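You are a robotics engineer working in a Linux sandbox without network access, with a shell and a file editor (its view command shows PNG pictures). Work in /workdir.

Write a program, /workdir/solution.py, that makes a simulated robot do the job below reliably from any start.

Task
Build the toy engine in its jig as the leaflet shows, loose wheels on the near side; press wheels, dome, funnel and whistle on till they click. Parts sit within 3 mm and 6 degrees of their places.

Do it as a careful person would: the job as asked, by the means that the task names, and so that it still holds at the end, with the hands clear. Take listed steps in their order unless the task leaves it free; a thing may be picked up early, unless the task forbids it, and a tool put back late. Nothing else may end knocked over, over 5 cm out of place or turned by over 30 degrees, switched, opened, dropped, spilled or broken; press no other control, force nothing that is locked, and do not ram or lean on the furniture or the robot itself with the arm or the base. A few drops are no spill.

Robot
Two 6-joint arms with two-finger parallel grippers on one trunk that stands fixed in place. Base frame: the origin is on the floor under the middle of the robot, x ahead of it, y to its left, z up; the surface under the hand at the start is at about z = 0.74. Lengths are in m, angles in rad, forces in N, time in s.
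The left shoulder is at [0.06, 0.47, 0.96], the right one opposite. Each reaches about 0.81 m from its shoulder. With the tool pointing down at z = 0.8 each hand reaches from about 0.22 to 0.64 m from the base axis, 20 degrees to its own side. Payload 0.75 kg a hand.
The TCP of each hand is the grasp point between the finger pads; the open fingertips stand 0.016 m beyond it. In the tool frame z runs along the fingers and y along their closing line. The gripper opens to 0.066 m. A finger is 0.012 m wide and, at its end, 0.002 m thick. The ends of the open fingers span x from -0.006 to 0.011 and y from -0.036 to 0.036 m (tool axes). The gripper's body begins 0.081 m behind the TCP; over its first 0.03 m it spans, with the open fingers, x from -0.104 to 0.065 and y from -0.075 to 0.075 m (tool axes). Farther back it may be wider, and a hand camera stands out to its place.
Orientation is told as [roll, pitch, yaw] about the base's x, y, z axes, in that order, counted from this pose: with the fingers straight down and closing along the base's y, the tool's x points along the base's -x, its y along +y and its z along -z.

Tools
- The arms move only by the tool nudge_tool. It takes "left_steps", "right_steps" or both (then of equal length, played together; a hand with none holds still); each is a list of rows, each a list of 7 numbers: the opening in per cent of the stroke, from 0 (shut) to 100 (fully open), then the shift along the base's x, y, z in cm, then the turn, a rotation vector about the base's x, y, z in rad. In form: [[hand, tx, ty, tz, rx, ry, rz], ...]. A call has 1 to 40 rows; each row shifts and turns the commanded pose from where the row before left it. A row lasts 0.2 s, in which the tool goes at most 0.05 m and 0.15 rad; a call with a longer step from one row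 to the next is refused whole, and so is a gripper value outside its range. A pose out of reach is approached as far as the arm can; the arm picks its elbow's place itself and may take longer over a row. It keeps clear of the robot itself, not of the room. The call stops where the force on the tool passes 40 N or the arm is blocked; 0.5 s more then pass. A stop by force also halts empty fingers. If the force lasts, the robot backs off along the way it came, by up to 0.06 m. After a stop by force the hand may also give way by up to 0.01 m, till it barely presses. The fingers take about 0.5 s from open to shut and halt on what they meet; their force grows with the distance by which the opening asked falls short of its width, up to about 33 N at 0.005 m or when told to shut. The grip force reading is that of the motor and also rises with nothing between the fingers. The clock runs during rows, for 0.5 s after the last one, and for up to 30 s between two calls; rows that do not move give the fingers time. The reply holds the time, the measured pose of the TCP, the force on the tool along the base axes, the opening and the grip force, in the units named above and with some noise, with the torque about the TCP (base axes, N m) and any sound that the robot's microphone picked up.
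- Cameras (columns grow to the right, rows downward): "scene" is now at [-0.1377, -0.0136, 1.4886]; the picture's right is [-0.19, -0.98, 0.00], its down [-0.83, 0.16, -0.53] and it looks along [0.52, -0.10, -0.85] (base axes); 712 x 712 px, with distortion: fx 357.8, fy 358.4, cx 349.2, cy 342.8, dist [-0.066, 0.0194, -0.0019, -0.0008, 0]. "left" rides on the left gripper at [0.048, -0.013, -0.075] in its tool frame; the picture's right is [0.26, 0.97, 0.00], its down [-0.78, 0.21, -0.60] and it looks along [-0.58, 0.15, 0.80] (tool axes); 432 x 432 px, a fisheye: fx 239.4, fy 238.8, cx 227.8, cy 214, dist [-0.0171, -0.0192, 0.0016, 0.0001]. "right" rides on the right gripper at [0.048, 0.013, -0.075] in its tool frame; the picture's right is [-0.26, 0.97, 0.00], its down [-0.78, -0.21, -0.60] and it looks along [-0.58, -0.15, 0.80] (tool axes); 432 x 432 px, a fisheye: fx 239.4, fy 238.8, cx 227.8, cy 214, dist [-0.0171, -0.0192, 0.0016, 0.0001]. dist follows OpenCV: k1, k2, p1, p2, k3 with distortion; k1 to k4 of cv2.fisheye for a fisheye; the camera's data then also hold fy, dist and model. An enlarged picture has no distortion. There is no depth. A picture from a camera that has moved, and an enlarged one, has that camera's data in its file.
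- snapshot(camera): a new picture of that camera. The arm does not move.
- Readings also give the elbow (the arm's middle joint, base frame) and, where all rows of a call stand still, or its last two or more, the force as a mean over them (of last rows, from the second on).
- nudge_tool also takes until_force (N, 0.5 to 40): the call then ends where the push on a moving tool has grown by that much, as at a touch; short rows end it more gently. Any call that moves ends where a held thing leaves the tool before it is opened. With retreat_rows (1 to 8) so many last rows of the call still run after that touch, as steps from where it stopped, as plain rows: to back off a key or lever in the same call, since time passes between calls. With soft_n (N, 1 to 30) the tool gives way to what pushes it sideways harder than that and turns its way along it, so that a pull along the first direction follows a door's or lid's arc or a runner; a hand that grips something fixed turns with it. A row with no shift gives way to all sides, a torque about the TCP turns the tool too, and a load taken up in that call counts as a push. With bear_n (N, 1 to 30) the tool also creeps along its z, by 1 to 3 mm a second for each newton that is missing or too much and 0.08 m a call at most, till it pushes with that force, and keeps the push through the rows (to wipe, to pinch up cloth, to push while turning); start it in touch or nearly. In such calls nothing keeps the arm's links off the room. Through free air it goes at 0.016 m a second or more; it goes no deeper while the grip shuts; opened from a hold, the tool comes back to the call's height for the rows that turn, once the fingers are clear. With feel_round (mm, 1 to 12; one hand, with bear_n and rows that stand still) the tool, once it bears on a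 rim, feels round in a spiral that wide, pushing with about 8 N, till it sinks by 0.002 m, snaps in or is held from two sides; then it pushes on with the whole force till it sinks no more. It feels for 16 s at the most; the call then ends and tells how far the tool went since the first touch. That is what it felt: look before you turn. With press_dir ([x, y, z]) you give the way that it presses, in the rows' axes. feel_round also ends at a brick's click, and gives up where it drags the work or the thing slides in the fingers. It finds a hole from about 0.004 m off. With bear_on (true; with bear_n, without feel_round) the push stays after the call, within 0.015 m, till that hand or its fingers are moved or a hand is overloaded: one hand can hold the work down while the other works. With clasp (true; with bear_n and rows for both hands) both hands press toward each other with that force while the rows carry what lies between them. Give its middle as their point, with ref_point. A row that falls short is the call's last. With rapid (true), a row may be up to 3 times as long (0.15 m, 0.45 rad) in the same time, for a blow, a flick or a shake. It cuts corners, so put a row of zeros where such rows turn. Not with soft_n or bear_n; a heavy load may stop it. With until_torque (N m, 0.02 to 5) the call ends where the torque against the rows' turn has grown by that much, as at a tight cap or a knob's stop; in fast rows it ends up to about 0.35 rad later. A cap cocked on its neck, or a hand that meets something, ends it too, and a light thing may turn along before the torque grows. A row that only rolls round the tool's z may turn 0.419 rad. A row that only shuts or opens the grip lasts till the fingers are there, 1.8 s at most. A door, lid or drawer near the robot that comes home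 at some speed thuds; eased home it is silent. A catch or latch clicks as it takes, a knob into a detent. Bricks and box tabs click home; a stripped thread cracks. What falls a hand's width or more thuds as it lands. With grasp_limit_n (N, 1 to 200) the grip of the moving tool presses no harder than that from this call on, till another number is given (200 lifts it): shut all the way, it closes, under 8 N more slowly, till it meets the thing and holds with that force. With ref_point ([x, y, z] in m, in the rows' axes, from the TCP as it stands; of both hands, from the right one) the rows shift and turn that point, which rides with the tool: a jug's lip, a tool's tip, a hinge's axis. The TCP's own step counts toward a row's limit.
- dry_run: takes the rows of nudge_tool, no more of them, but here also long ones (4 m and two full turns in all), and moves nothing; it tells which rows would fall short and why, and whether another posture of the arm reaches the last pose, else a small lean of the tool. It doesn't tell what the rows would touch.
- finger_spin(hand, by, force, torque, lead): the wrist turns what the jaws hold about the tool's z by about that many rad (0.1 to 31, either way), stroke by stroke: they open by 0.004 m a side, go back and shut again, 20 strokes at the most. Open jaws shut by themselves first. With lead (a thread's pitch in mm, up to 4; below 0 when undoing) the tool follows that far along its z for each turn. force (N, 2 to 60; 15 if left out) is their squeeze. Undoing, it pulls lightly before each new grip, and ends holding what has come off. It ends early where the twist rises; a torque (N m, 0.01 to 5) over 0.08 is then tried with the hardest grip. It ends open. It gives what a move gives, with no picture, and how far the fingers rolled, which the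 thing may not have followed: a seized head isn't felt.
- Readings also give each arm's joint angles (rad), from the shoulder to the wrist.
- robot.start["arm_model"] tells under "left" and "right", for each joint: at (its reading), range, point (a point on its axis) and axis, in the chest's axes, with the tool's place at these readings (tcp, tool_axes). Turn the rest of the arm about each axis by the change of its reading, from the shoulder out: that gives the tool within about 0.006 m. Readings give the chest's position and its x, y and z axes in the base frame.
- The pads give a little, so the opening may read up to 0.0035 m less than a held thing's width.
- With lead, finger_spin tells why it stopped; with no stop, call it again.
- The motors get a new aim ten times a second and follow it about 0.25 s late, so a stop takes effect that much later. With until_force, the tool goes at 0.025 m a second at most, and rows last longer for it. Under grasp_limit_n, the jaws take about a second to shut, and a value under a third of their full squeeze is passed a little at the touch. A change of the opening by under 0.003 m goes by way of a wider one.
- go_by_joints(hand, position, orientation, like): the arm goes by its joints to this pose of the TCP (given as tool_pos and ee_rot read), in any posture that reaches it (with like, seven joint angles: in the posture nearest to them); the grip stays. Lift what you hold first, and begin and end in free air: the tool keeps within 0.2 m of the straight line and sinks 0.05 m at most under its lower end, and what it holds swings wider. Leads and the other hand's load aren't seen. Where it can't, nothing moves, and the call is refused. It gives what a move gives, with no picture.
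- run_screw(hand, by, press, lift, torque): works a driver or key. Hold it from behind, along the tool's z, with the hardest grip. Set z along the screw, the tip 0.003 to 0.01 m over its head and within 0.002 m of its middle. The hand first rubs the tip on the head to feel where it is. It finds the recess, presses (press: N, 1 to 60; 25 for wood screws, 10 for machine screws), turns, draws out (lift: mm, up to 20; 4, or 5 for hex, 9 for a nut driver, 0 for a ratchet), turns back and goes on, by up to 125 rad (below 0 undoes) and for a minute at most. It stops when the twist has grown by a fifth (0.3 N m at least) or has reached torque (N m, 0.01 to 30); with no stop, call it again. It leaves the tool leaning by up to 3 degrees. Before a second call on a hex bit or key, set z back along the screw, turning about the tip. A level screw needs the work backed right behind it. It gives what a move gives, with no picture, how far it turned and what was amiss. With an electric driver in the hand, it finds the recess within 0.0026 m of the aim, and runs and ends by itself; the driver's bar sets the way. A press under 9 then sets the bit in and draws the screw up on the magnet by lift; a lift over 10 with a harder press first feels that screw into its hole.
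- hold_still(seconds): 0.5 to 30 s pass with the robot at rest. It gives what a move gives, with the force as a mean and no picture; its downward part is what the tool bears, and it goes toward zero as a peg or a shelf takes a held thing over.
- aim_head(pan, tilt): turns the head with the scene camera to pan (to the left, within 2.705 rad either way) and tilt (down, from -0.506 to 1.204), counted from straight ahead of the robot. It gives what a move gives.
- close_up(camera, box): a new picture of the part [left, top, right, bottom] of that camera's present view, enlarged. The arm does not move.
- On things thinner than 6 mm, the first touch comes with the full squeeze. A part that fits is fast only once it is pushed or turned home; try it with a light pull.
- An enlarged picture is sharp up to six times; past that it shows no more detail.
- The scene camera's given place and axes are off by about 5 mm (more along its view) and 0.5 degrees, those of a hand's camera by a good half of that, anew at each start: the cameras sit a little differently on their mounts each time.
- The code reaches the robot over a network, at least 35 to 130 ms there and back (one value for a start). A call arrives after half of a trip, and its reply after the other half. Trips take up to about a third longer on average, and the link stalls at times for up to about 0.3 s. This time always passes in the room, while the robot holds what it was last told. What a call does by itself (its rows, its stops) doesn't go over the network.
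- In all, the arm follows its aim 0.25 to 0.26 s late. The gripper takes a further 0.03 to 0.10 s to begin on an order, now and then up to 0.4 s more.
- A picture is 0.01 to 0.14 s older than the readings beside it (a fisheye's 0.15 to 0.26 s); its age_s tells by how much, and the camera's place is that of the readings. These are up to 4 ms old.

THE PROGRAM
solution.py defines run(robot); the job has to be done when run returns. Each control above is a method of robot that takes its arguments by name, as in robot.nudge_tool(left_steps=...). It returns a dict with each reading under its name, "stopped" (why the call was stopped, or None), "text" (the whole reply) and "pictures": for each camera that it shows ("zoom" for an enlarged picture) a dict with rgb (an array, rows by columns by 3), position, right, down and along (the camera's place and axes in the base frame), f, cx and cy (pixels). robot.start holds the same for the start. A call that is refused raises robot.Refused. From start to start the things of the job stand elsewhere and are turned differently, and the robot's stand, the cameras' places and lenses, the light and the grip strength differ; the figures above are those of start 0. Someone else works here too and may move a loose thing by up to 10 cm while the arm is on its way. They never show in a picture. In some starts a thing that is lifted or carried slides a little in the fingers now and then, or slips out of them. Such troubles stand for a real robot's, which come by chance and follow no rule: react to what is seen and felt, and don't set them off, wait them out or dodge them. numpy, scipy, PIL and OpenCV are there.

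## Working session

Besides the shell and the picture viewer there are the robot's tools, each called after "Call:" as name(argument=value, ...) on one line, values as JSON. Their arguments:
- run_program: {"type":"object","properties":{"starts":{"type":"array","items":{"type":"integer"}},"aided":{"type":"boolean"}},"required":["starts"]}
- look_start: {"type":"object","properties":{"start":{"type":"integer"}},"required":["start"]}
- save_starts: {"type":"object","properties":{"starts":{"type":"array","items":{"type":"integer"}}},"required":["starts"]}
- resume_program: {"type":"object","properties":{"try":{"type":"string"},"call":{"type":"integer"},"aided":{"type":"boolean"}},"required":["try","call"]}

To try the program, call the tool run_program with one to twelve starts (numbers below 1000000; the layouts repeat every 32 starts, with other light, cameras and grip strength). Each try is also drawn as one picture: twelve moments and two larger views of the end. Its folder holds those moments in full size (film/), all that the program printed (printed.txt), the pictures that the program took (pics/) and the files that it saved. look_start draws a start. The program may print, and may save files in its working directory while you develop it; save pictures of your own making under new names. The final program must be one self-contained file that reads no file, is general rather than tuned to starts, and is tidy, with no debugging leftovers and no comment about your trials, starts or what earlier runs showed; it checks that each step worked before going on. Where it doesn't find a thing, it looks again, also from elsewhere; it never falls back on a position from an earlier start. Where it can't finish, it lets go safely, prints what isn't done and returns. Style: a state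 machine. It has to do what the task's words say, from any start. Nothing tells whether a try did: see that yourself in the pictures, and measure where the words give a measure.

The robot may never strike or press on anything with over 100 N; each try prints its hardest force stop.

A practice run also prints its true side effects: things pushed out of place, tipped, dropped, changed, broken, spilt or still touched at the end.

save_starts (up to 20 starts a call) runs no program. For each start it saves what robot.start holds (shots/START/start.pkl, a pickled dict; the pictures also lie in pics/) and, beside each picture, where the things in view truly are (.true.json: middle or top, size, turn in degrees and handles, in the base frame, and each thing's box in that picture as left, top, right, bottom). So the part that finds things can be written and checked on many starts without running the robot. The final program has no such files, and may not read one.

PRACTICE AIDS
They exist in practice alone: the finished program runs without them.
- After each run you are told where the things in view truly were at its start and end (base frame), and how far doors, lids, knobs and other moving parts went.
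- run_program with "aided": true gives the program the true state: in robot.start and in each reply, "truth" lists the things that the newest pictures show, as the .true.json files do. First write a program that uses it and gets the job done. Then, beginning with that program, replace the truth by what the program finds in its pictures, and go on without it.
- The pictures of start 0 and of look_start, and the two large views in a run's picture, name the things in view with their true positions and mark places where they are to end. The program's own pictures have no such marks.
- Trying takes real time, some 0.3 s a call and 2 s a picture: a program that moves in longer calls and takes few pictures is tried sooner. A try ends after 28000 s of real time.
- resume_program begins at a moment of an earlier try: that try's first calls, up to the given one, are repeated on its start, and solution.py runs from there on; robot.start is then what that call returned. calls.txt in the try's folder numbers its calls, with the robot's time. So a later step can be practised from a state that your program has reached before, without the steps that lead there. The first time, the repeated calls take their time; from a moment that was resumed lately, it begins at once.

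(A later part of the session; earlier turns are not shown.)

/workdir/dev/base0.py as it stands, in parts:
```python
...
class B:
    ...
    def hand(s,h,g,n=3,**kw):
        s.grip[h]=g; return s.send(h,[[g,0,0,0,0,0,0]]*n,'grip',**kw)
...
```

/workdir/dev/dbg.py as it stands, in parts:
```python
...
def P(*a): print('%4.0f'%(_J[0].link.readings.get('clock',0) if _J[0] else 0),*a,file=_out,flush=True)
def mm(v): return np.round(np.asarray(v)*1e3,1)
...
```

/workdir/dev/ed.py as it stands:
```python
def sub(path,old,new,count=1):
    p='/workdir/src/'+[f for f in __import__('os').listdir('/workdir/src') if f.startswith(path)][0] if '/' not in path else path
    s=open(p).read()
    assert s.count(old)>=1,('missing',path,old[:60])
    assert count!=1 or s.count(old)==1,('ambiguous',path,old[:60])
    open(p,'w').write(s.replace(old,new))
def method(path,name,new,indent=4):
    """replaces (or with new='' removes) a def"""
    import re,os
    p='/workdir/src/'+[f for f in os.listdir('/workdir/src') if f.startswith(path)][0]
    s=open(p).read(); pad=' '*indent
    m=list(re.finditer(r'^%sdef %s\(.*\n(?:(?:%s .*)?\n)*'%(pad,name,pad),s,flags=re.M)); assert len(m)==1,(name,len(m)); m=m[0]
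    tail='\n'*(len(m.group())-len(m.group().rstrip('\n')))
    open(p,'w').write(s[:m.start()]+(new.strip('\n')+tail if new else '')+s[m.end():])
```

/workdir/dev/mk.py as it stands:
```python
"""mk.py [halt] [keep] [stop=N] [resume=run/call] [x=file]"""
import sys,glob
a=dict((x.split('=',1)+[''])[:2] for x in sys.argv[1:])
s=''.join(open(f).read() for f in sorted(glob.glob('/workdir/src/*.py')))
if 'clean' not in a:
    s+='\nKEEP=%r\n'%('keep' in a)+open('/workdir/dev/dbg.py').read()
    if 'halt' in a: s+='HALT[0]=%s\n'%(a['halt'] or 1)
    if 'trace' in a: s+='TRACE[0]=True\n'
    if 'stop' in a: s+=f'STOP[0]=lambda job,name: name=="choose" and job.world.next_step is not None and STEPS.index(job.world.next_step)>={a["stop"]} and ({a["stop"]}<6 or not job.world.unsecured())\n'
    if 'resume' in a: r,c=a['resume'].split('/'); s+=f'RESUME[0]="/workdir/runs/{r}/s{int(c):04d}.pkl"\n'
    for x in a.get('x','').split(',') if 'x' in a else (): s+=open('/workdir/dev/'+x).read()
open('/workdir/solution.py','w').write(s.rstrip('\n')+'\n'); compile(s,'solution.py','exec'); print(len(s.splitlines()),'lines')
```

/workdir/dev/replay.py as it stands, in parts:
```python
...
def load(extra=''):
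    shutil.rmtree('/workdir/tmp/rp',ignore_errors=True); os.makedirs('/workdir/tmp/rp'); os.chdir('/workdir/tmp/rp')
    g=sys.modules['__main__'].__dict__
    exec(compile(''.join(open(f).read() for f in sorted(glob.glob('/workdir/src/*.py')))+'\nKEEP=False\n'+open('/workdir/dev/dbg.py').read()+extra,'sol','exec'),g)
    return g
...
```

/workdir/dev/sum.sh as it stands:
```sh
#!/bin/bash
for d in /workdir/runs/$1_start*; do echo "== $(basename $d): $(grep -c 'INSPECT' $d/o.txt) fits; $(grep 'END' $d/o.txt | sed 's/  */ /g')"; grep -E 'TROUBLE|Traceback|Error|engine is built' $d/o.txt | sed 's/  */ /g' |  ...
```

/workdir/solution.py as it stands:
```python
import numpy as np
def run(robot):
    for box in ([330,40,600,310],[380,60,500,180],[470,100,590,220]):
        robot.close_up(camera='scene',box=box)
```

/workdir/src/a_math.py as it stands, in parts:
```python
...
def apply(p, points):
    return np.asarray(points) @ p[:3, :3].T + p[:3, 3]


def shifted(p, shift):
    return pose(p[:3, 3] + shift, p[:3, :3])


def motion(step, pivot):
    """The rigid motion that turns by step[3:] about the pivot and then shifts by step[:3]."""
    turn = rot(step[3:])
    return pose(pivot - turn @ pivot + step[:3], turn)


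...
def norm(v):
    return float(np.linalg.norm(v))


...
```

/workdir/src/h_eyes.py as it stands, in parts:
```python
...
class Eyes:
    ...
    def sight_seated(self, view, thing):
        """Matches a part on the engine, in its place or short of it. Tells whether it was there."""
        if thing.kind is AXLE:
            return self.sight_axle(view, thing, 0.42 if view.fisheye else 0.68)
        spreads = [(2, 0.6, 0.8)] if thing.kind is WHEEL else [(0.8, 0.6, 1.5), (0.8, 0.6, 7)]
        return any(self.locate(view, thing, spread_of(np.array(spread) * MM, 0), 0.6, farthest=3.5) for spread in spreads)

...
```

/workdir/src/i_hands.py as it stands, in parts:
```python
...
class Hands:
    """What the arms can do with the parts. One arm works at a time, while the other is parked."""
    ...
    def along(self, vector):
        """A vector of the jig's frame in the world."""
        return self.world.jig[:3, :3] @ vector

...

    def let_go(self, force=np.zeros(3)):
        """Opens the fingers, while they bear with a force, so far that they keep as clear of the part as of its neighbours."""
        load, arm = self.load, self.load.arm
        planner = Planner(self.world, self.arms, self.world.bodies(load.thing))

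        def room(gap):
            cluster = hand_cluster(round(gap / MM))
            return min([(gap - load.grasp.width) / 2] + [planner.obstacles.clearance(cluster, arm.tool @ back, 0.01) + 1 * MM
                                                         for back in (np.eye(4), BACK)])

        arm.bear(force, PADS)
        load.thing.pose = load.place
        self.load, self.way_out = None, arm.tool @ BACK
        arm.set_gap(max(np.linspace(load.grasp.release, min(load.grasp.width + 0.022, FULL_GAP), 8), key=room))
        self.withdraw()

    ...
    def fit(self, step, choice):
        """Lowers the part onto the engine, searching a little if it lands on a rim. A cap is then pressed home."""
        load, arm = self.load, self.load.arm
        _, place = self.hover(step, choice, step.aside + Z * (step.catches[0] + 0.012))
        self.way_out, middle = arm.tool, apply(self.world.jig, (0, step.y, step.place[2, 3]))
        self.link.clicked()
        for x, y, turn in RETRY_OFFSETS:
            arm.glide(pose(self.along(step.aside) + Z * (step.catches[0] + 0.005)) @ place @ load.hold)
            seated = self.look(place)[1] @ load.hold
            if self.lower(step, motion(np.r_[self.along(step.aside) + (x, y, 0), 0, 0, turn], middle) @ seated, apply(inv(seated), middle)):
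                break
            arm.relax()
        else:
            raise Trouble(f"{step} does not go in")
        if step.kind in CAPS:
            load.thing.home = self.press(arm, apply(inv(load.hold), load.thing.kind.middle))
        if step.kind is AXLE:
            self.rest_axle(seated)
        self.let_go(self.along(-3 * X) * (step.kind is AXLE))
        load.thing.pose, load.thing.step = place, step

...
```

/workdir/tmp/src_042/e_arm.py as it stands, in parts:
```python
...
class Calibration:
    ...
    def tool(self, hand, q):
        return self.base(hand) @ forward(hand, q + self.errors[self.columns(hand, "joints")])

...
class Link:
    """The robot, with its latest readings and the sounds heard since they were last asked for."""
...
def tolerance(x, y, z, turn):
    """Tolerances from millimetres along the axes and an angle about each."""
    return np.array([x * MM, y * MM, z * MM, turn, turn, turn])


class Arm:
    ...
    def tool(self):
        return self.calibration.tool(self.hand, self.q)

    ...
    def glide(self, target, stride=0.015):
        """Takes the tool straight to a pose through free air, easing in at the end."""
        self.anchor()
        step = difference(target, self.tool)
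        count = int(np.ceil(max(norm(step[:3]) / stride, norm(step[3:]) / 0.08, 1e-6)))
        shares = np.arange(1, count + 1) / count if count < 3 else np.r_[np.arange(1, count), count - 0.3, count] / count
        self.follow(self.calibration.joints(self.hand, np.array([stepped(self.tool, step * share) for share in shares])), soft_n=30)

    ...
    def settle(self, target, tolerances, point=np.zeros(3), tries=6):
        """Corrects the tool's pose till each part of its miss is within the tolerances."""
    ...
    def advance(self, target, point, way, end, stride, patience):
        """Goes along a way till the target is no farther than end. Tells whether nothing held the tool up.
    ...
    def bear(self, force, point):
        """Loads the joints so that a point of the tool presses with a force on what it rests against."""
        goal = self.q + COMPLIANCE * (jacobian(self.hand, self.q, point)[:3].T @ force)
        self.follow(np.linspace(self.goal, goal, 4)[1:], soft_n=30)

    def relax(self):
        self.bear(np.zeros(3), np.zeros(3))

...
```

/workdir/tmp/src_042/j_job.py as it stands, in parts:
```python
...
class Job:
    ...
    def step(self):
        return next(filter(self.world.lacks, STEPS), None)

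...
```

View /workdir/tmp/m.png

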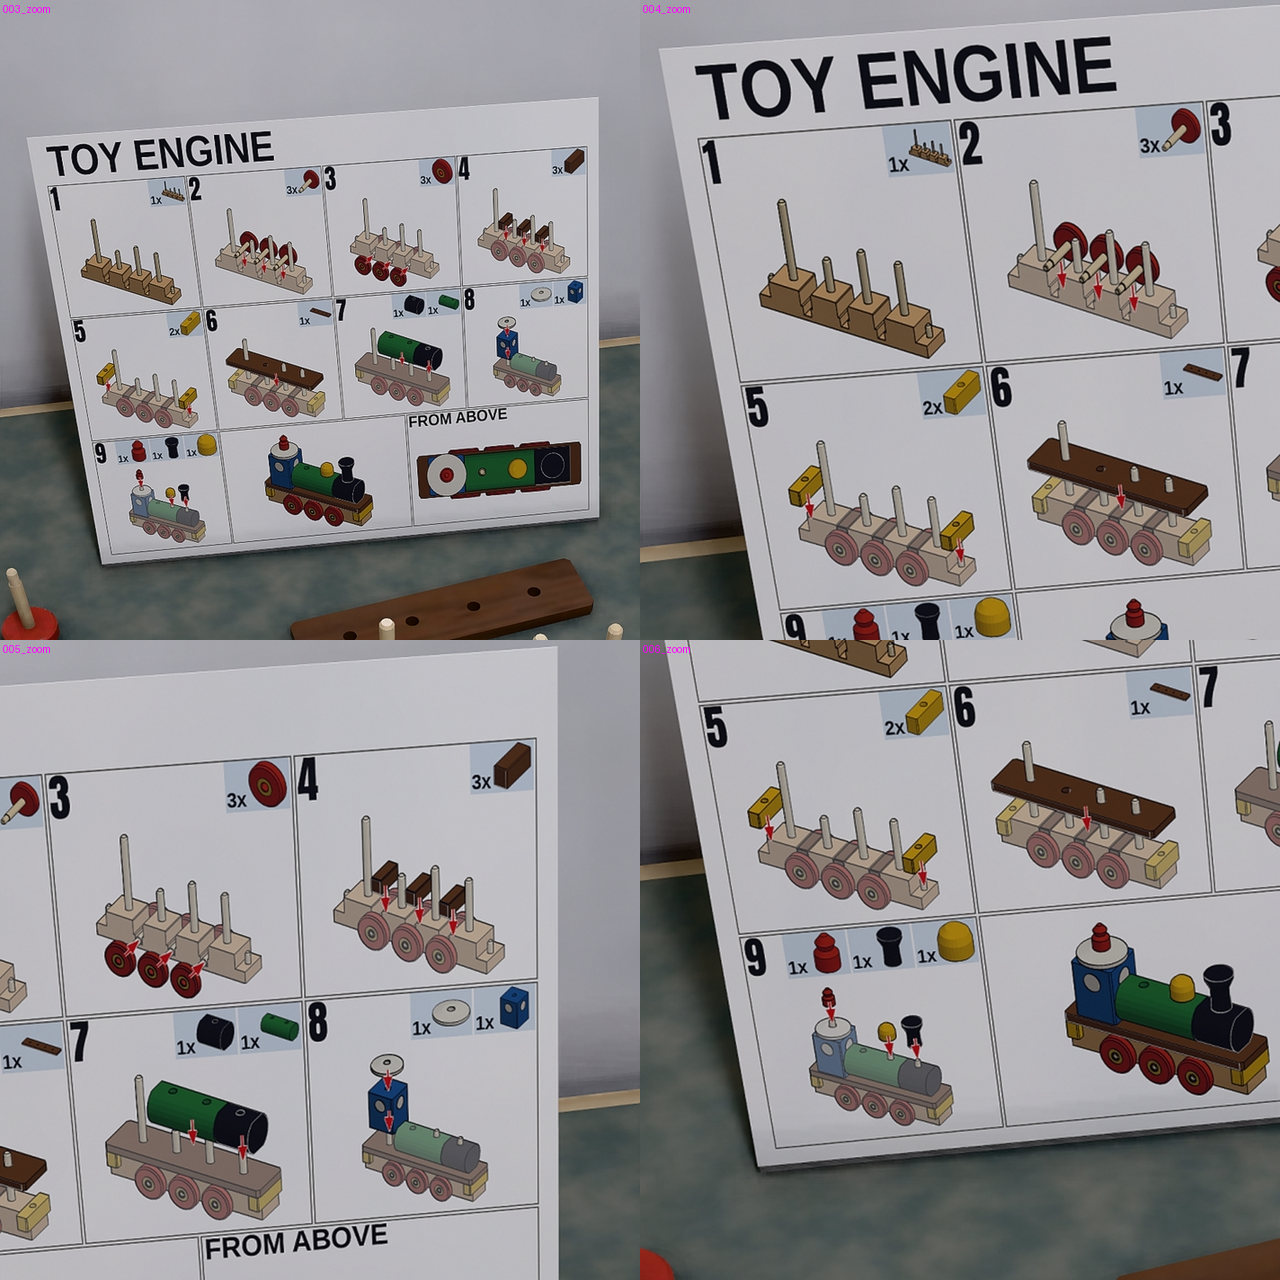

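```bash
cd /workdir && grep -n -A22 'def fit' tmp/src_042/i_hands.py | head -60; grep -n -A16 'def lower' tmp/src_042/i_hands.py; grep -n -A12 'def rest_axle' tmp/src_042/i_hands.py; for s in 5 13 9 7 4 15; do echo == $s; grep -E 'TRUE the axle|TROUBLE' runs/042_start$s/o.txt | sed 's/  */ /g; s/\[ /[/g; s/array//g' | cut -c1-90 | head -9; done
```

```text
198:    def fit(self, step, choice):
199-        """Lowers the part onto the engine, searching a little if it lands on a rim. A cap is then pressed home."""
200-        load, arm = self.load, self.load.arm
201-        _, place = self.hover(step, choice, step.aside + Z * (step.catches[0] + 0.012))
202-        self.way_out, middle = arm.tool, apply(self.world.jig, (0, step.y, step.place[2, 3]))
203-        self.link.clicked()
204-        for x, y, turn in RETRY_OFFSETS:
205-            arm.glide(pose(self.along(step.aside) + Z * (step.catches[0] + 0.005)) @ place @ load.hold)
206-            seated = self.look(place)[1] @ load.hold
207-            if self.lower(step, motion(np.r_[self.along(step.aside) + (x, y, 0), 0, 0, turn], middle) @ seated, apply(inv(seated), middle)):
208-                break
209-            arm.relax()
210-        else:
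211-            raise Trouble(f"{step} does not go in")
212-        if step.kind in CAPS:
213-            load.thing.clicked = self.press(arm, apply(inv(load.hold), load.thing.kind.middle))
214-        if step.kind is AXLE:
215-            self.rest_axle(seated)
216-        self.let_go(self.along(-6 * X) * (step.kind is AXLE))
217-        load.thing.pose, load.thing.step = place, step
218-
219-    def lower(self, step, target, point):
220-        """Goes down past each catch in short strides. Tells whether the part got to its place."""
219:    def lower(self, step, target, point):
220-        """Goes down past each catch in short strides. Tells whether the part got to its place."""
221-        arm = self.load.arm
222-        for catch in step.catches:
223-            if not arm.advance(target, point, -Z, catch + 2.5 * MM, 8 * MM, 8 * MM):
224-                return False
225-            arm.settle(shifted(target, Z * (catch + 2 * MM)), tolerance(0.5, 0.5, 2, 0.008), point, tries=3)
226-            if not arm.advance(target, point, -Z, max(catch - 5 * MM, step.short), 2 * MM, 4 * MM):
227-                return False
228-        if not arm.advance(target, point, -Z, max(3 * MM, step.short), 8 * MM, 8 * MM):
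229-            return step.kind in CAPS
230-        if step.kind is not AXLE:
231-            arm.advance(target, point, -Z, step.short or -1.5 * MM, 1.5 * MM, 2.5 * MM)
232-        return True
233-
234-    def rest_axle(self, level):
235-        """An axle only just balances in its slot: its wheel end is laid down first, and drawn against the chassis."""
234:    def rest_axle(self, level):
235-        """An axle only just balances in its slot: its wheel end is laid down first, and drawn against the chassis."""
236-        arm = self.load.arm
237-        dipped = motion(np.r_[0, 0, 0, self.along(Y) * 2.5 * DEG], apply(level, PADS)) @ level
238-        arm.glide(shifted(dipped, self.along(np.array([2.5, 0, 3]) * MM)))
239-        arm.settle(shifted(dipped, self.along(np.array([-0.7, 0, -0.4]) * MM)), tolerance(0.5, 0.6, 0.5, 0.015), PADS, tries=3)
240-
241-    def press(self, arm, point):
242-        for force in (5, 9, 14, 20):
243-            arm.bear(-Z * force, point)
244-            if self.link.clicked():
245-                return True
246-        return False
== 5
 193 TRUE the axle at +52 mm [(([4., -12., 1.]), 88, -82.0)]
 248 TRUE the axle at +0 mm [(([4., -13., 0.]), 90, -90.0)]
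 304 TRUE the axle at -52 mm [(([6., -13., 1.]), 88, -81.0)]
== 13
 193 TRUE the axle at +52 mm [(([-4., 3., 1.]), 87, 90.0)]
 247 TRUE the axle at +0 mm [(([-4., 2., 1.]), 88, -85.0)]
 248 TROUBLE the axle at +0 mm does not sit in its place
 341 TRUE the axle at -52 mm [(([-3., 54., 1.]), 87, -79.0)]
 342 TROUBLE the axle at -52 mm does not sit in its place
 418 TRUE the axle at -52 mm [(([-2., 3., 2.]), 84, -91.0)]
 633 TROUBLE the wheel at -52 mm does not sit in its place
 717 TROUBLE the axle at -52 mm does not show through the wheel
== 9
 206 TRUE the axle at +52 mm [(([2., 8., 0.]), 89, -91.0)]
 273 TRUE the axle at +0 mm [(([0., 8., 1.]), 88, -99.0)]
 383 TRUE the axle at -52 mm [(([0., 60., 1.]), 88, -100.0)]
 384 TROUBLE the axle at -52 mm does not sit in its place
 456 TRUE the axle at -52 mm [(([1., 60., 1.]), 88, -101.0)]
 457 TROUBLE the axle at -52 mm does not sit in its place
 532 TRUE the axle at -52 mm [(([1., 60., 1.]), 88, -102.0)]
 533 TROUBLE the axle at -52 mm does not sit in its place
 603 TRUE the axle at -52 mm [(([1., 60., 1.]), 87, -103.0)]
== 7
 197 TRUE the axle at +52 mm [(([6., 1., 0.]), 89, -90.0)]
 257 TRUE the axle at +0 mm [(([5., 0., 1.]), 88, -91.0)]
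 320 TRUE the axle at -52 mm [(([5., 0., 0.]), 90, -90.0)]
 651 TROUBLE the keeper at +52 mm does not sit in its place
 703 TROUBLE the keeper at +0 mm does not sit in its place
== 4
 207 TRUE the axle at +52 mm [(([58., 7., 0.]), 0, -135.0)]
 208 TROUBLE the axle at +52 mm does not sit in its place
 280 TRUE the axle at +52 mm [(([65., -4., 0.]), 0, 29.0)]
 281 TROUBLE the axle at +52 mm does not sit in its place
 349 TRUE the axle at +52 mm [(([57., 7., 0.]), 0, 112.0)]
 350 TROUBLE the axle at +52 mm does not sit in its place
 417 TRUE the axle at +52 mm [(([-8., 2., 1.]), 86, 114.0)]
 486 TRUE the axle at +0 mm [(([-8., 2., 0.]), 89, -90.0)]
 582 TRUE the axle at -52 mm [(([-8., 54., 0.]), 88, -90.0)]
== 15
 259 TRUE the axle at +52 mm [(([-4., 1., 0.]), 89, -93.0)]
 319 TRUE the axle at +0 mm [(([-3., -0., 1.]), 86, -94.0)]
 375 TRUE the axle at -52 mm [(([-2., 52., 2.]), 85, -94.0)]
 376 TROUBLE the axle at -52 mm does not sit in its place
 466 TRUE the axle at -52 mm [(([-4., 1., 0.]), 89, -90.0)]
```

```bash
cd /workdir && cat > tmp/e.py <<'EOF'
import sys; sys.path.insert(0,'/workdir/dev')
from ed import *
method('i','rest_axle','''
    def rest_axle(self, level):
        """An axle only just balances in its slot: its wheel end is laid down first, and drawn lightly against the chassis."""
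        arm = self.load.arm
        dipped = shifted(motion(np.r_[0, 0, 0, self.along(Y) * 3 * DEG], apply(level, PADS)) @ level, Z * 1.2 * MM)
        arm.glide(shifted(dipped, self.along(np.array([3, 0, 1.5]) * MM)))
        arm.settle(shifted(dipped, self.along(2.5 * MM * X)), tolerance(1, 0.5, 0.5, 0.015), PADS, tries=2)
        arm.advance(dipped, PADS, self.along(-X), -2 * MM, 1.2 * MM, 1.5 * MM)
''')
sub('i','''        self.let_go(self.along(-3 * X) * (step.kind is AXLE))
''','''        self.let_go(relaxed=step.kind is not AXLE)
''')
sub('i','''    def let_go(self, force=np.zeros(3)):
        """Opens the fingers, while they bear with a force, so far that they keep as clear of the part as of its neighbours."""''',
'''    def let_go(self, relaxed=True):
        """Opens the fingers so far that they keep as clear of the part as of its neighbours."""''')
sub('i','''        arm.bear(force, PADS)
        load.thing.pose = load.place''','''        if relaxed:
            arm.relax()
        load.thing.pose = load.place''')
sub('h','0.42 if view.fisheye else 0.68','0.55 if view.fisheye else 0.68')
EOF
python3 tmp/e.py
cat > dev/x3.py <<'EOF'
def AXS():
    j=_J[0]; out=[]
    for y in SLOTS:
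        p=apply(j.world.jig,(0,y*MM,.033)); t=[x for x in j.link.readings['truth'] if 'axle' in x['name'] and norm(np.array(x['centre'])-p)<.028 and x['tilt']>60]
        out+=['%d/%d/%d'%(round(x['centre'][0]*1e3)%100,round(x['centre'][2]*1e3)-773,x['tilt']) for x in t[:1]] or ['-']
    return ' '.join(out)
_ax=['']; _lc2=Link.call
def _call2(self,control,**a):
    r=_lc2(self,control,**a); j=_J[0]
    if j and j.world.jig is not None and j.world.next_step in STEPS[:7] and 'truth' in j.link.readings:
        s=AXS()
        if s!=_ax[0]: _ax[0]=s; P('AX #%d'%_calls[0],s,[f.name for f in traceback.extract_stack() if f.name in vars(Hands) or f.name in('advance','settle','glide','set_gap','bear')][-3:])
    return r
Link.call=_call2
_ra=Hands.rest_axle
def rest_axle(s,level):
    arm=s.load.arm; c=_calls[0]; _ra(s,level)
    P('RELEASE',arm.hand[0],_calls[0]-c,mm(apply(arm.tool,PADS)-apply(level,PADS)),'lag',mm(apply(arm.calibration.tool(arm.hand,arm.goal),PADS)-apply(arm.tool,PADS)),AXS())
Hands.rest_axle=rest_axle
EOF
python3 dev/mk.py halt=3 stop=7 x=x2.py,x3.py
```

```text
2499 lines
```

Call:
run_program(starts=[9,4,13,15,5,7], aided=true)

```text
start 9: the program ran to its end; ended at 499 s after 323 calls; force stops 0; side effects: none; picture: runs/045_start9/film.png
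truly, at the start (base frame, m): wheeled axle middle [0.5, -0.075, 0.773], turned 104.0 degrees; walnut keeper middle [0.231, 0.092, 0.749], turned 104.0 degrees; wheeled axle middle [0.265, 0.292, 0.773], turned -165.0 degrees; walnut keeper middle [0.453, 0.183, 0.749], turned 105.0 degrees; wheeled axle middle [0.447, 0.402, 0.773], turned 13.0 degrees; walnut keeper middle [0.498, 0.236, 0.749], turned -51.0 degrees; yellow buffer beam middle [0.291, 0.199, 0.75], turned -139.0 degrees; yellow buffer beam middle [0.355, 0.423, 0.75], turned 75.0 degrees; walnut footplate middle [0.278, -0.145, 0.745], turned -91.0 degrees; green boiler middle [0.568, -0.319, 0.762], turned 9.0 degrees; black smokebox middle [0.252, -0.37, 0.762], turned -126.0 degrees; blue cab middle [0.493, -0.45, 0.773], turned 51.0 degrees; white cab roof middle [0.352, -0.315, 0.745], turned -87.0 degrees; loose red wheel middle [0.494, 0.076, 0.746], turned -79.0 degrees; loose red wheel middle [0.301, 0.108, 0.746], turned -118.0 degrees; loose red wheel middle [0.339, 0.302, 0.746], turned 137.0 degrees
truly, at the end (base frame, m): wheeled axle middle [0.493, -0.149, 0.773], turned 11.0 degrees; walnut keeper middle [0.231, 0.092, 0.749], turned 104.0 degrees; wheeled axle middle [0.43, -0.048, 0.775], turned -94.0 degrees; walnut keeper middle [0.453, 0.183, 0.749], turned 105.0 degrees; wheeled axle middle [0.429, -0.1, 0.774], turned 91.0 degrees; walnut keeper middle [0.498, 0.236, 0.749], turned -51.0 degrees; yellow buffer beam middle [0.291, 0.199, 0.75], turned -139.0 degrees; yellow buffer beam middle [0.355, 0.423, 0.75], turned 75.0 degrees; walnut footplate middle [0.278, -0.145, 0.745], turned -91.0 degrees; green boiler middle [0.568, -0.319, 0.762], turned 9.0 degrees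; black smokebox middle [0.252, -0.37, 0.762], turned -126.0 degrees; blue cab middle [0.493, -0.45, 0.773], turned 51.0 degrees; white cab roof middle [0.352, -0.315, 0.745], turned -87.0 degrees; loose red wheel middle [0.494, 0.076, 0.746], turned -79.0 degrees; loose red wheel middle [0.301, 0.108, 0.746], turned -118.0 degrees; loose red wheel middle [0.339, 0.302, 0.746], turned 137.0 degrees
Setback: the axle at +0 mm does not show in its place.
Setback: the axle at -52 mm does not show in its place.
Setback: the axle at -52 mm does not show in its place.

start 4: the program ran to its end; ended at 786 s after 557 calls; force stops 1, the hardest at 45 N; side effects: en wheel3 is still touched; picture: runs/045_start4/film.png
truly, at the start (base frame, m): wheeled axle middle [0.247, 0.157, 0.773], turned 136.0 degrees; walnut keeper middle [0.268, -0.26, 0.749], turned 47.0 degrees; wheeled axle middle [0.458, 0.253, 0.773], turned -13.0 degrees; walnut keeper middle [0.398, 0.063, 0.749], turned -20.0 degrees; wheeled axle middle [0.42, 0.345, 0.773], turned 151.0 degrees; walnut keeper middle [0.548, -0.02, 0.749], turned -146.0 degrees; yellow buffer beam middle [0.236, 0.067, 0.75], turned -17.0 degrees; yellow buffer beam middle [0.594, -0.122, 0.75], turned 84.0 degrees; walnut footplate middle [0.324, -0.086, 0.745], turned -95.0 degrees; green boiler middle [0.668, -0.414, 0.762], turned -119.0 degrees; black smokebox middle [0.242, -0.592, 0.762], turned 157.0 degrees; blue cab middle [0.583, -0.182, 0.773], turned -75.0 degrees; white cab roof middle [0.489, -0.497, 0.745], turned 30.0 degrees; loose red wheel middle [0.506, 0.12, 0.746], turned 81.0 degrees; loose red wheel middle [0.333, 0.111, 0.746], turned -104.0 degrees; loose red wheel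 middle [0.578, 0.094, 0.746], turned -13.0 degrees
truly, at the end (base frame, m): wheeled axle middle [0.429, -0.097, 0.774], turned -84.0 degrees; walnut keeper middle [0.268, -0.26, 0.749], turned 47.0 degrees; wheeled axle middle [0.432, -0.201, 0.78], turned 112.0 degrees; walnut keeper middle [0.398, 0.063, 0.749], turned -20.0 degrees; wheeled axle middle [0.43, -0.149, 0.774], turned -97.0 degrees; walnut keeper middle [0.548, -0.02, 0.749], turned -146.0 degrees; yellow buffer beam middle [0.236, 0.067, 0.75], turned -17.0 degrees; yellow buffer beam middle [0.594, -0.122, 0.75], turned 84.0 degrees; walnut footplate middle [0.324, -0.086, 0.745], turned -95.0 degrees; green boiler middle [0.668, -0.414, 0.762], turned -119.0 degrees; black smokebox middle [0.242, -0.592, 0.762], turned 157.0 degrees; blue cab middle [0.583, -0.182, 0.773], turned -75.0 degrees; white cab roof middle [0.489, -0.497, 0.745], turned 30.0 degrees; loose red wheel middle [0.401, -0.096, 0.772], turned -89.0 degrees; loose red wheel middle [0.402, -0.149, 0.772], turned -153.0 degrees; loose red wheel middle [0.4, -0.2, 0.768], turned 76.0 degrees
Setback: the axle at +0 mm does not show in its place.
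Setback: there is no way to fit the wheel at -52 mm.
Setback: the right arm was stopped: stopped in row 1 (right hand): the force on the tool passed its limit at 45 N (the readings are from after the stop); the commanded pose is now the measured one.

start 13: the program ran to its end; ended at 478 s after 296 calls; force stops 0; side effects: none; picture: runs/045_start13/film.png
truly, at the start (base frame, m): wheeled axle middle [0.521, 0.085, 0.773], turned 59.0 degrees; walnut keeper middle [0.228, 0.248, 0.749], turned -87.0 degrees; wheeled axle middle [0.607, 0.161, 0.773], turned -73.0 degrees; walnut keeper middle [0.528, -0.009, 0.749], turned 97.0 degrees; wheeled axle middle [0.496, 0.303, 0.773], turned 138.0 degrees; walnut keeper middle [0.396, 0.279, 0.749], turned -31.0 degrees; yellow buffer beam middle [0.3, 0.057, 0.75], turned 52.0 degrees; yellow buffer beam middle [0.231, 0.13, 0.75], turned -135.0 degrees; walnut footplate middle [0.294, -0.124, 0.745], turned 112.0 degrees; green boiler middle [0.502, -0.281, 0.762], turned -173.0 degrees; black smokebox middle [0.332, -0.361, 0.762], turned -68.0 degrees; blue cab middle [0.455, -0.374, 0.773], turned -129.0 degrees; white cab roof middle [0.585, -0.1, 0.745], turned 117.0 degrees; loose red wheel middle [0.313, 0.128, 0.746], turned -58.0 degrees; loose red wheel middle [0.431, 0.155, 0.746], turned 2.0 degrees; loose red wheel middle [0.455, 0.392, 0.746], turned 88.0 degrees
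truly, at the end (base frame, m): wheeled axle middle [0.428, -0.051, 0.774], turned 90.0 degrees; walnut keeper middle [0.228, 0.248, 0.749], turned -87.0 degrees; wheeled axle middle [0.479, -0.055, 0.773], turned -167.0 degrees; walnut keeper middle [0.53, -0.01, 0.749], turned 99.0 degrees; wheeled axle middle [0.49, 0.008, 0.773], turned 102.0 degrees; walnut keeper middle [0.396, 0.279, 0.749], turned -31.0 degrees; yellow buffer beam middle [0.3, 0.057, 0.75], turned 52.0 degrees; yellow buffer beam middle [0.231, 0.13, 0.75], turned -135.0 degrees; walnut footplate middle [0.294, -0.124, 0.745], turned 112.0 degrees; green boiler middle [0.502, -0.281, 0.762], turned -173.0 degrees; black smokebox middle [0.332, -0.361, 0.762], turned -68.0 degrees; blue cab middle [0.455, -0.374, 0.773], turned -129.0 degrees; white cab roof middle [0.585, -0.1, 0.745], turned 117.0 degrees; loose red wheel middle [0.313, 0.128, 0.746], turned -58.0 degrees; loose red wheel middle [0.431, 0.155, 0.746], turned 2.0 degrees; loose red wheel middle [0.455, 0.392, 0.746], turned 88.0 degrees
Setback: the axle at +0 mm does not show in its place.
Setback: the axle at +0 mm does not show in its place.
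Setback: there is no way to fit the axle at -52 mm.

start 15: the program ran to its end; ended at 896 s after 602 calls; force stops 1, the hardest at 40 N; side effects: none; picture: runs/045_start15/film.png
truly, at the start (base frame, m): wheeled axle middle [0.593, 0.081, 0.773], turned -81.0 degrees; walnut keeper middle [0.597, 0.296, 0.749], turned -66.0 degrees; wheeled axle middle [0.586, 0.161, 0.773], turned -41.0 degrees; walnut keeper middle [0.523, 0.297, 0.749], turned 48.0 degrees; wheeled axle middle [0.355, 0.309, 0.773], turned 142.0 degrees; walnut keeper middle [0.36, 0.229, 0.749], turned -122.0 degrees; yellow buffer beam middle [0.498, 0.426, 0.75], turned 156.0 degrees; yellow buffer beam middle [0.641, 0.357, 0.75], turned 140.0 degrees; walnut footplate middle [0.35, 0.058, 0.745], turned -118.0 degrees; green boiler middle [0.493, -0.326, 0.762], turned -89.0 degrees; black smokebox middle [0.398, -0.147, 0.762], turned -87.0 degrees; blue cab middle [0.562, -0.044, 0.773], turned 74.0 degrees; white cab roof middle [0.268, -0.211, 0.745], turned -147.0 degrees; loose red wheel middle [0.445, 0.223, 0.746], turned 63.0 degrees; loose red wheel middle [0.435, 0.298, 0.746], turned -110.0 degrees; loose red wheel middle [0.293, 0.387, 0.746], turned -101.0 degrees
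truly, at the end (base frame, m): wheeled axle middle [0.649, -0.025, 0.754], turned -151.0 degrees; walnut keeper middle [0.597, 0.296, 0.749], turned -66.0 degrees; wheeled axle middle [0.478, -0.001, 0.773], turned -90.0 degrees; walnut keeper middle [0.282, -0.101, 0.749], turned 30.0 degrees; wheeled axle middle [0.479, 0.052, 0.773], turned -90.0 degrees; walnut keeper middle [0.36, 0.229, 0.749], turned -122.0 degrees; yellow buffer beam middle [0.498, 0.426, 0.75], turned 156.0 degrees; yellow buffer beam middle [0.641, 0.357, 0.75], turned 140.0 degrees; walnut footplate middle [0.582, 0.153, 0.745], turned 90.0 degrees; green boiler middle [0.493, -0.326, 0.762], turned -89.0 degrees; black smokebox middle [0.398, -0.147, 0.762], turned -87.0 degrees; blue cab middle [0.279, 0.178, 0.773], turned 91.0 degrees; white cab roof middle [0.268, -0.211, 0.745], turned -147.0 degrees; loose red wheel middle [0.427, -0.053, 0.746], turned 113.0 degrees; loose red wheel middle [0.451, 0.052, 0.773], turned -90.0 degrees; loose red wheel middle [0.451, -0.001, 0.773], turned -90.0 degrees
Setback: the right arm was stopped: stopped in row 1 (right hand): the force on the tool passed its limit at 40 N (the readings are from after the stop); the commanded pose is now the measured one.
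Setback: there is no way to fit the axle at -52 mm.
Setback: there is no way to fit the axle at -52 mm.

start 5: the program ran to its end; ended at 755 s after 565 calls; force stops 1, the hardest at 41 N; side effects: none; picture: runs/045_start5/film.png
truly, at the start (base frame, m): wheeled axle middle [0.278, 0.414, 0.773], turned -28.0 degrees; walnut keeper middle [0.596, 0.196, 0.749], turned 84.0 degrees; wheeled axle middle [0.232, 0.303, 0.773], turned -97.0 degrees; walnut keeper middle [0.347, 0.292, 0.749], turned 25.0 degrees; wheeled axle middle [0.498, 0.184, 0.773], turned 42.0 degrees; walnut keeper middle [0.247, 0.163, 0.749], turned -153.0 degrees; yellow buffer beam middle [0.595, 0.28, 0.75], turned 6.0 degrees; yellow buffer beam middle [0.255, 0.096, 0.75], turned -30.0 degrees; walnut footplate middle [0.34, 0.071, 0.745], turned -83.0 degrees; green boiler middle [0.58, -0.105, 0.762], turned -90.0 degrees; black smokebox middle [0.313, -0.252, 0.762], turned -66.0 degrees; blue cab middle [0.429, -0.333, 0.773], turned -97.0 degrees; white cab roof middle [0.565, 0.077, 0.745], turned 39.0 degrees; loose red wheel middle [0.422, 0.281, 0.746], turned -44.0 degrees; loose red wheel middle [0.397, 0.362, 0.746], turned 59.0 degrees; loose red wheel middle [0.257, 0.495, 0.746], turned 179.0 degrees
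truly, at the end (base frame, m): wheeled axle middle [0.428, 0.101, 0.773], turned -98.0 degrees; walnut keeper middle [0.596, 0.196, 0.749], turned 84.0 degrees; wheeled axle middle [0.43, 0.049, 0.773], turned -89.0 degrees; walnut keeper middle [0.347, 0.292, 0.749], turned 25.0 degrees; wheeled axle middle [0.429, -0.003, 0.773], turned -90.0 degrees; walnut keeper middle [0.247, 0.163, 0.749], turned -153.0 degrees; yellow buffer beam middle [0.595, 0.28, 0.75], turned 6.0 degrees; yellow buffer beam middle [0.255, 0.096, 0.75], turned -30.0 degrees; walnut footplate middle [0.34, 0.071, 0.745], turned -83.0 degrees; green boiler middle [0.58, -0.105, 0.762], turned -90.0 degrees; black smokebox middle [0.313, -0.252, 0.762], turned -66.0 degrees; blue cab middle [0.429, -0.333, 0.773], turned -97.0 degrees; white cab roof middle [0.565, 0.077, 0.745], turned 39.0 degrees; loose red wheel middle [0.399, -0.003, 0.772], turned -91.0 degrees; loose red wheel middle [0.377, 0.105, 0.752], turned -120.0 degrees; loose red wheel middle [0.403, 0.048, 0.773], turned -89.0 degrees
Setback: the left arm was stopped: stopped in row 1 (left hand): the force on the tool passed its limit at 41 N (the readings are from after the stop); the commanded pose is now the measured one.
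Setback: the wheel at +52 mm does not show in its place.
Setback: the wheel is not where it was.

start 7: the program ran to its end; ended at 757 s after 526 calls; force stops 0; side effects: none; picture: runs/045_start7/film.png
truly, at the start (base frame, m): wheeled axle middle [0.311, 0.381, 0.773], turned -77.0 degrees; walnut keeper middle [0.563, 0.323, 0.749], turned -35.0 degrees; wheeled axle middle [0.55, 0.216, 0.773], turned -31.0 degrees; walnut keeper middle [0.568, 0.38, 0.749], turned 115.0 degrees; wheeled axle middle [0.71, 0.392, 0.773], turned 23.0 degrees; walnut keeper middle [0.621, 0.316, 0.749], turned -14.0 degrees; yellow buffer beam middle [0.291, 0.584, 0.75], turned -118.0 degrees; yellow buffer beam middle [0.392, 0.174, 0.75], turned -170.0 degrees; walnut footplate middle [0.303, 0.012, 0.745], turned -94.0 degrees; green boiler middle [0.611, 0.115, 0.762], turned 127.0 degrees; black smokebox middle [0.591, -0.149, 0.762], turned 48.0 degrees; blue cab middle [0.333, -0.376, 0.773], turned 179.0 degrees; white cab roof middle [0.604, -0.339, 0.745], turned 136.0 degrees; loose red wheel middle [0.4, 0.268, 0.746], turned -57.0 degrees; loose red wheel middle [0.423, 0.356, 0.746], turned 92.0 degrees; loose red wheel middle [0.51, 0.437, 0.746], turned 15.0 degrees
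truly, at the end (base frame, m): wheeled axle middle [0.481, 0.101, 0.773], turned -90.0 degrees; walnut keeper middle [0.563, 0.323, 0.749], turned -35.0 degrees; wheeled axle middle [0.482, 0.153, 0.773], turned -90.0 degrees; walnut keeper middle [0.568, 0.38, 0.749], turned 115.0 degrees; wheeled axle middle [0.482, 0.049, 0.773], turned -90.0 degrees; walnut keeper middle [0.481, 0.153, 0.788], turned 90.0 degrees; yellow buffer beam middle [0.291, 0.584, 0.75], turned -118.0 degrees; yellow buffer beam middle [0.392, 0.174, 0.75], turned -170.0 degrees; walnut footplate middle [0.303, 0.012, 0.745], turned -94.0 degrees; green boiler middle [0.612, 0.114, 0.762], turned 127.0 degrees; black smokebox middle [0.591, -0.149, 0.762], turned 48.0 degrees; blue cab middle [0.333, -0.376, 0.773], turned 179.0 degrees; white cab roof middle [0.604, -0.339, 0.745], turned 136.0 degrees; loose red wheel middle [0.455, 0.049, 0.773], turned -90.0 degrees; loose red wheel middle [0.454, 0.101, 0.773], turned 90.0 degrees; loose red wheel middle [0.454, 0.153, 0.773], turned -90.0 degrees
Setback: the axle at +52 mm does not show in its place.
```

```bash
cd /workdir; for s in 9 4 13 7; do echo == $s; grep -E 'RELEASE|TROUBLE|AX #|PINCH' runs/045_start$s/o.txt | awk '/RELEASE|TROUBLE|PINCH/{print;next} !/lower|rest_axle/{print}' | sed "s/  */ /g; s/\[ /[/g; s/'//g; s/np.float64//g" | cut -c1-110 | head -48; done
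```

```text
== 9
 8 AX #3 - - - []
 214 RELEASE l 9 [-0.7 0.3 1.4] lag [-2.6 -1.6 1. ] 28/1/90 - -
 216 AX #107 28/1/88 - - [fit, let_go, set_gap]
 277 RELEASE r 3 [3.2 0.5 1.4] lag [-1.6 -0.5 -0.3] 28/1/88 32/0/89 -
 279 AX #154 28/1/88 - - [fit, let_go, set_gap]
 281 TROUBLE the axle at +0 mm does not show in its place
 359 RELEASE l 8 [0.8 0.6 1. ] lag [-1.3 -1. 1.7] 29/1/86 28/1/89 -
 360 AX #221 29/1/86 28/0/89 - [fit, let_go, set_gap]
 422 RELEASE r 4 [3.1 0.8 1.7] lag [-1.6 -1.8 -2.3] 29/2/86 29/1/88 32/0/88
 425 AX #266 29/2/85 29/1/88 - [fit, let_go, set_gap]
 427 TROUBLE the axle at -52 mm does not show in its place
 494 RELEASE r 4 [2.3 0.5 1. ] lag [-1.9 -1. 0.5] 30/2/85 29/1/87 32/0/90
 496 AX #320 30/2/85 29/1/87 - [fit, let_go, set_gap]
 499 TROUBLE the axle at -52 mm does not show in its place
== 4
 8 AX #3 - - - []
 213 RELEASE r 8 [-1.3 -0.9 1.8] lag [-3.7 2. 0.4] 28/1/88 - -
 214 AX #105 29/1/88 - - [fit, let_go, set_gap]
 271 AX #143 29/1/87 30/8/90 - [fit, fit, bear]
 272 AX #144 29/1/87 - - [fit, fit, glide]
 302 RELEASE l 5 [2.8 0.4 1.7] lag [-2.6 -0.6 -1.5] 29/1/87 31/1/88 -
 304 AX #182 29/1/87 - - [fit, let_go, set_gap]
 306 TROUBLE the axle at +0 mm does not show in its place
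 371 RELEASE r 9 [-1.2 -0.6 2. ] lag [-3.4 0.6 -0.4] 29/1/87 28/1/89 -
 372 AX #240 29/1/87 28/1/88 - [fit, let_go, set_gap]
 470 RELEASE r 6 [-0.6 -0.2 1.7] lag [-2.8 0.2 -0.5] 29/1/86 28/1/88 29/0/89
 472 AX #314 29/1/86 28/1/88 29/1/86 [fit, let_go, set_gap]
 508 AX #345 29/1/86 29/1/88 29/1/85 [fit, thread]
 509 AX #346 29/1/86 29/1/88 29/2/85 [fit, thread]
 510 AX #347 29/1/86 29/0/89 29/2/85 [fit, thread]
 510 AX #348 29/1/86 29/0/90 29/2/85 [fit, thread]
 513 AX #350 29/1/86 29/0/90 30/2/85 [thread, let_go, set_gap]
 562 AX #384 29/1/87 29/0/90 30/2/85 [fit, thread]
 562 AX #385 29/0/89 29/0/90 30/2/85 [fit, thread]
 564 AX #387 29/0/90 29/0/90 30/2/85 [thread, let_go, bear]
 568 TROUBLE there is no way to fit the wheel at -52 mm
 656 AX #458 29/0/90 29/0/90 31/1/85 [fit, thread]
 657 AX #459 29/0/90 29/0/90 31/1/86 [fit, thread]
 658 AX #460 29/0/90 29/0/90 31/1/88 [fit, thread]
 659 AX #461 29/0/90 29/0/90 31/0/89 [fit, thread]
 660 AX #462 29/0/90 29/0/90 31/0/90 [thread, let_go, bear]
 661 AX #463 30/0/90 31/0/90 31/0/90 [thread, let_go, set_gap]
 679 AX #477 30/0/90 30/0/90 31/0/90 [push_flush, poke, advance]
 680 AX #478 29/0/90 28/0/90 31/0/90 [push_flush, poke, advance]
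 681 AX #479 29/0/90 28/0/90 30/0/90 [push_flush, poke, advance]
 683 AX #481 29/0/91 28/0/91 30/0/91 [push_flush, poke, advance]
 684 AX #482 29/0/90 28/0/90 30/0/90 [push_flush, poke, advance]
 690 AX #487 29/0/90 30/0/90 30/0/90 [pinch, pinch, glide]
 696 AX #494 29/0/90 31/0/89 30/0/90 [pinch, pinch, settle]
 697 AX #495 29/0/90 31/0/88 30/0/90 [pinch, pinch, bear]
 698 AX #496 29/0/90 30/1/87 30/0/90 [pinch, pinch, bear]
 699 AX #497 29/0/90 30/1/86 30/0/90 [pinch, pinch, bear]
 706 AX #499 29/0/90 30/1/86 31/0/90 [pinch, pinch, set_gap]
 708 AX #500 31/0/90 31/1/87 32/0/90 [pinch, pinch, bear]
 710 AX #501 31/0/90 31/0/90 32/0/90 [pinch, pinch, set_gap]
 711 PINCH (12, 9) the wheel at +0 mm True [(-6, 773, 90), (-33, 773, 90)]
 723 AX #510 31/0/90 31/0/90 31/0/90 [push_flush, poke, advance]
 723 AX #511 31/0/90 31/0/90 29/0/90 [push_flush, poke, advance]
 724 AX #512 30/0/90 30/0/90 28/0/90 [push_flush, poke, advance]
 725 AX #513 29/0/91 29/0/90 28/0/91 [push_flush, poke, advance]
 726 AX #514 29/0/90 29/0/90 28/0/90 [push_flush, push_flush, bear]
 735 AX #518 29/0/90 29/0/90 32/0/90 [pinch, pinch, glide]
 741 AX #526 29/0/90 29/0/90 32/0/88 [pinch, pinch, settle]
== 13
 9 AX #3 - - - []
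 192 RELEASE l 3 [1.6 0.1 1.7] lag [-1.1 -0.2 0.5] 29/1/88 - -
 194 AX #96 30/2/84 - - [fit, let_go, set_gap]
 259 RELEASE l 7 [0. 0.1 1.2] lag [-1.5 -0.8 2.6] 31/3/82 29/1/90 -
 261 AX #157 31/3/82 - - [fit, let_go, set_gap]
 263 TROUBLE the axle at +0 mm does not show in its place
 327 RELEASE l 5 [2.6 0.3 0.7] lag [-1.1 -1.1 -0.4] 31/3/81 31/0/89 -
 329 AX #212 31/3/81 - - [fit, let_go, set_gap]
 332 TROUBLE the axle at +0 mm does not show in its place
 442 AX #262 31/3/81 40/2/78 - [withdraw, glide]
 449 AX #263 31/3/81 - - [fit, hover, travel]
 474 RELEASE r 7 [-0.7 -0.6 1.5] lag [-1.8 -0.1 -0.9] - 28/1/90 -
 478 TROUBLE there is no way to fit the axle at -52 mm
== 7
 8 AX #3 - - - []
 196 RELEASE l 4 [3.8 0.3 2.6] lag [-2.1 -1.5 -0.2] 81/3/88 - -
 198 AX #96 - - - [fit, let_go, set_gap]
 200 TROUBLE the axle at +52 mm does not show in its place
 267 RELEASE l 8 [-0.2 0.8 1.8] lag [-3.1 -2.7 -0. ] 78/1/89 - -
 269 AX #153 79/1/88 - - [fit, let_go, set_gap]
 329 RELEASE l 8 [0.5 1.1 1.9] lag [-4.9 -2.1 -1.7] 79/1/88 78/1/88 -
 332 AX #205 79/1/87 79/1/88 - [fit, let_go, set_gap]
 387 RELEASE l 5 [0. 0.1 2.6] lag [-2.1 -0.6 -1.9] 79/1/87 79/1/87 79/2/89
 389 AX #249 79/1/87 79/1/88 79/1/88 [fit, let_go, set_gap]
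 432 AX #285 79/1/87 79/1/87 79/1/88 [fit, thread]
 433 AX #286 79/1/87 79/1/88 79/1/88 [fit, thread]
 434 AX #287 79/1/87 79/0/89 79/1/88 [fit, thread]
 435 AX #288 79/1/87 79/0/90 79/1/87 [fit, thread]
 436 AX #289 79/1/87 80/0/90 79/1/87 [thread, let_go, bear]
 480 AX #325 81/1/87 80/0/90 79/1/87 [fit, thread]
 481 AX #326 81/1/88 80/0/90 79/1/87 [fit, thread]
 482 AX #327 81/0/88 80/0/90 79/1/87 [fit, thread]
 483 AX #328 81/0/90 80/0/90 79/1/87 [fit, thread]
 486 AX #330 81/0/90 81/0/90 79/1/86 [thread, let_go, set_gap]
 531 AX #369 81/0/90 81/0/90 79/2/85 [fit, thread]
 532 AX #370 81/0/90 81/0/90 79/1/86 [fit, thread]
 532 AX #371 81/0/90 81/0/90 80/2/85 [fit, thread]
 533 AX #372 81/0/90 81/0/90 79/0/90 [fit, thread]
 554 AX #387 81/0/90 79/0/90 79/0/90 [push_flush, poke, advance]
 555 AX #388 81/0/90 78/0/90 79/0/90 [push_flush, poke, advance]
 556 AX #390 81/0/90 78/0/91 79/0/90 [push_flush, poke, advance]
 557 AX #391 81/0/90 78/0/90 79/0/90 [push_flush, poke, advance]
 564 AX #396 81/0/90 80/0/90 79/0/90 [pinch, pinch, glide]
 574 AX #407 81/0/90 80/0/88 79/0/90 [pinch, pinch, bear]
 575 AX #408 81/0/90 80/1/87 79/0/90 [pinch, pinch, bear]
 577 AX #410 81/0/90 80/1/86 79/0/90 [pinch, pinch, bear]
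 583 AX #411 82/0/90 80/1/87 79/0/90 [pinch, pinch, set_gap]
 585 AX #412 83/0/90 81/0/90 81/0/90 [pinch, pinch, bear]
 587 AX #413 83/0/90 82/0/90 81/0/90 [pinch, pinch, set_gap]
 588 PINCH (12, 9) the wheel at +0 mm True [(8, 773, 90), (-19, 773, 90)]
 598 AX #415 82/0/90 82/0/90 81/0/90 [push_flush, poke, travel]
 605 AX #423 81/0/90 82/0/90 81/0/90 [push_flush, poke, advance]
 606 AX #424 79/0/90 82/0/90 81/0/90 [push_flush, poke, advance]
 606 AX #425 79/0/90 81/0/90 81/0/90 [push_flush, poke, advance]
 607 AX #426 78/0/90 81/0/90 81/0/90 [push_flush, poke, advance]
 623 AX #433 79/0/90 81/0/90 81/0/90 [pinch, pinch, glide]
 628 AX #438 79/0/89 81/0/90 81/0/90 [pinch, pinch, bear]
 630 AX #440 79/1/87 81/0/90 81/0/90 [pinch, pinch, bear]
 632 AX #441 79/1/86 81/0/90 81/0/90 [pinch, pinch, bear]
 638 AX #442 79/1/86 81/0/90 80/0/90 [pinch, pinch, set_gap]
 640 AX #443 82/0/90 82/0/90 81/0/90 [pinch, pinch, bear]
 642 PINCH (12, 9) the wheel at +52 mm True [(8, 773, 90), (-19, 773, 90)]
```

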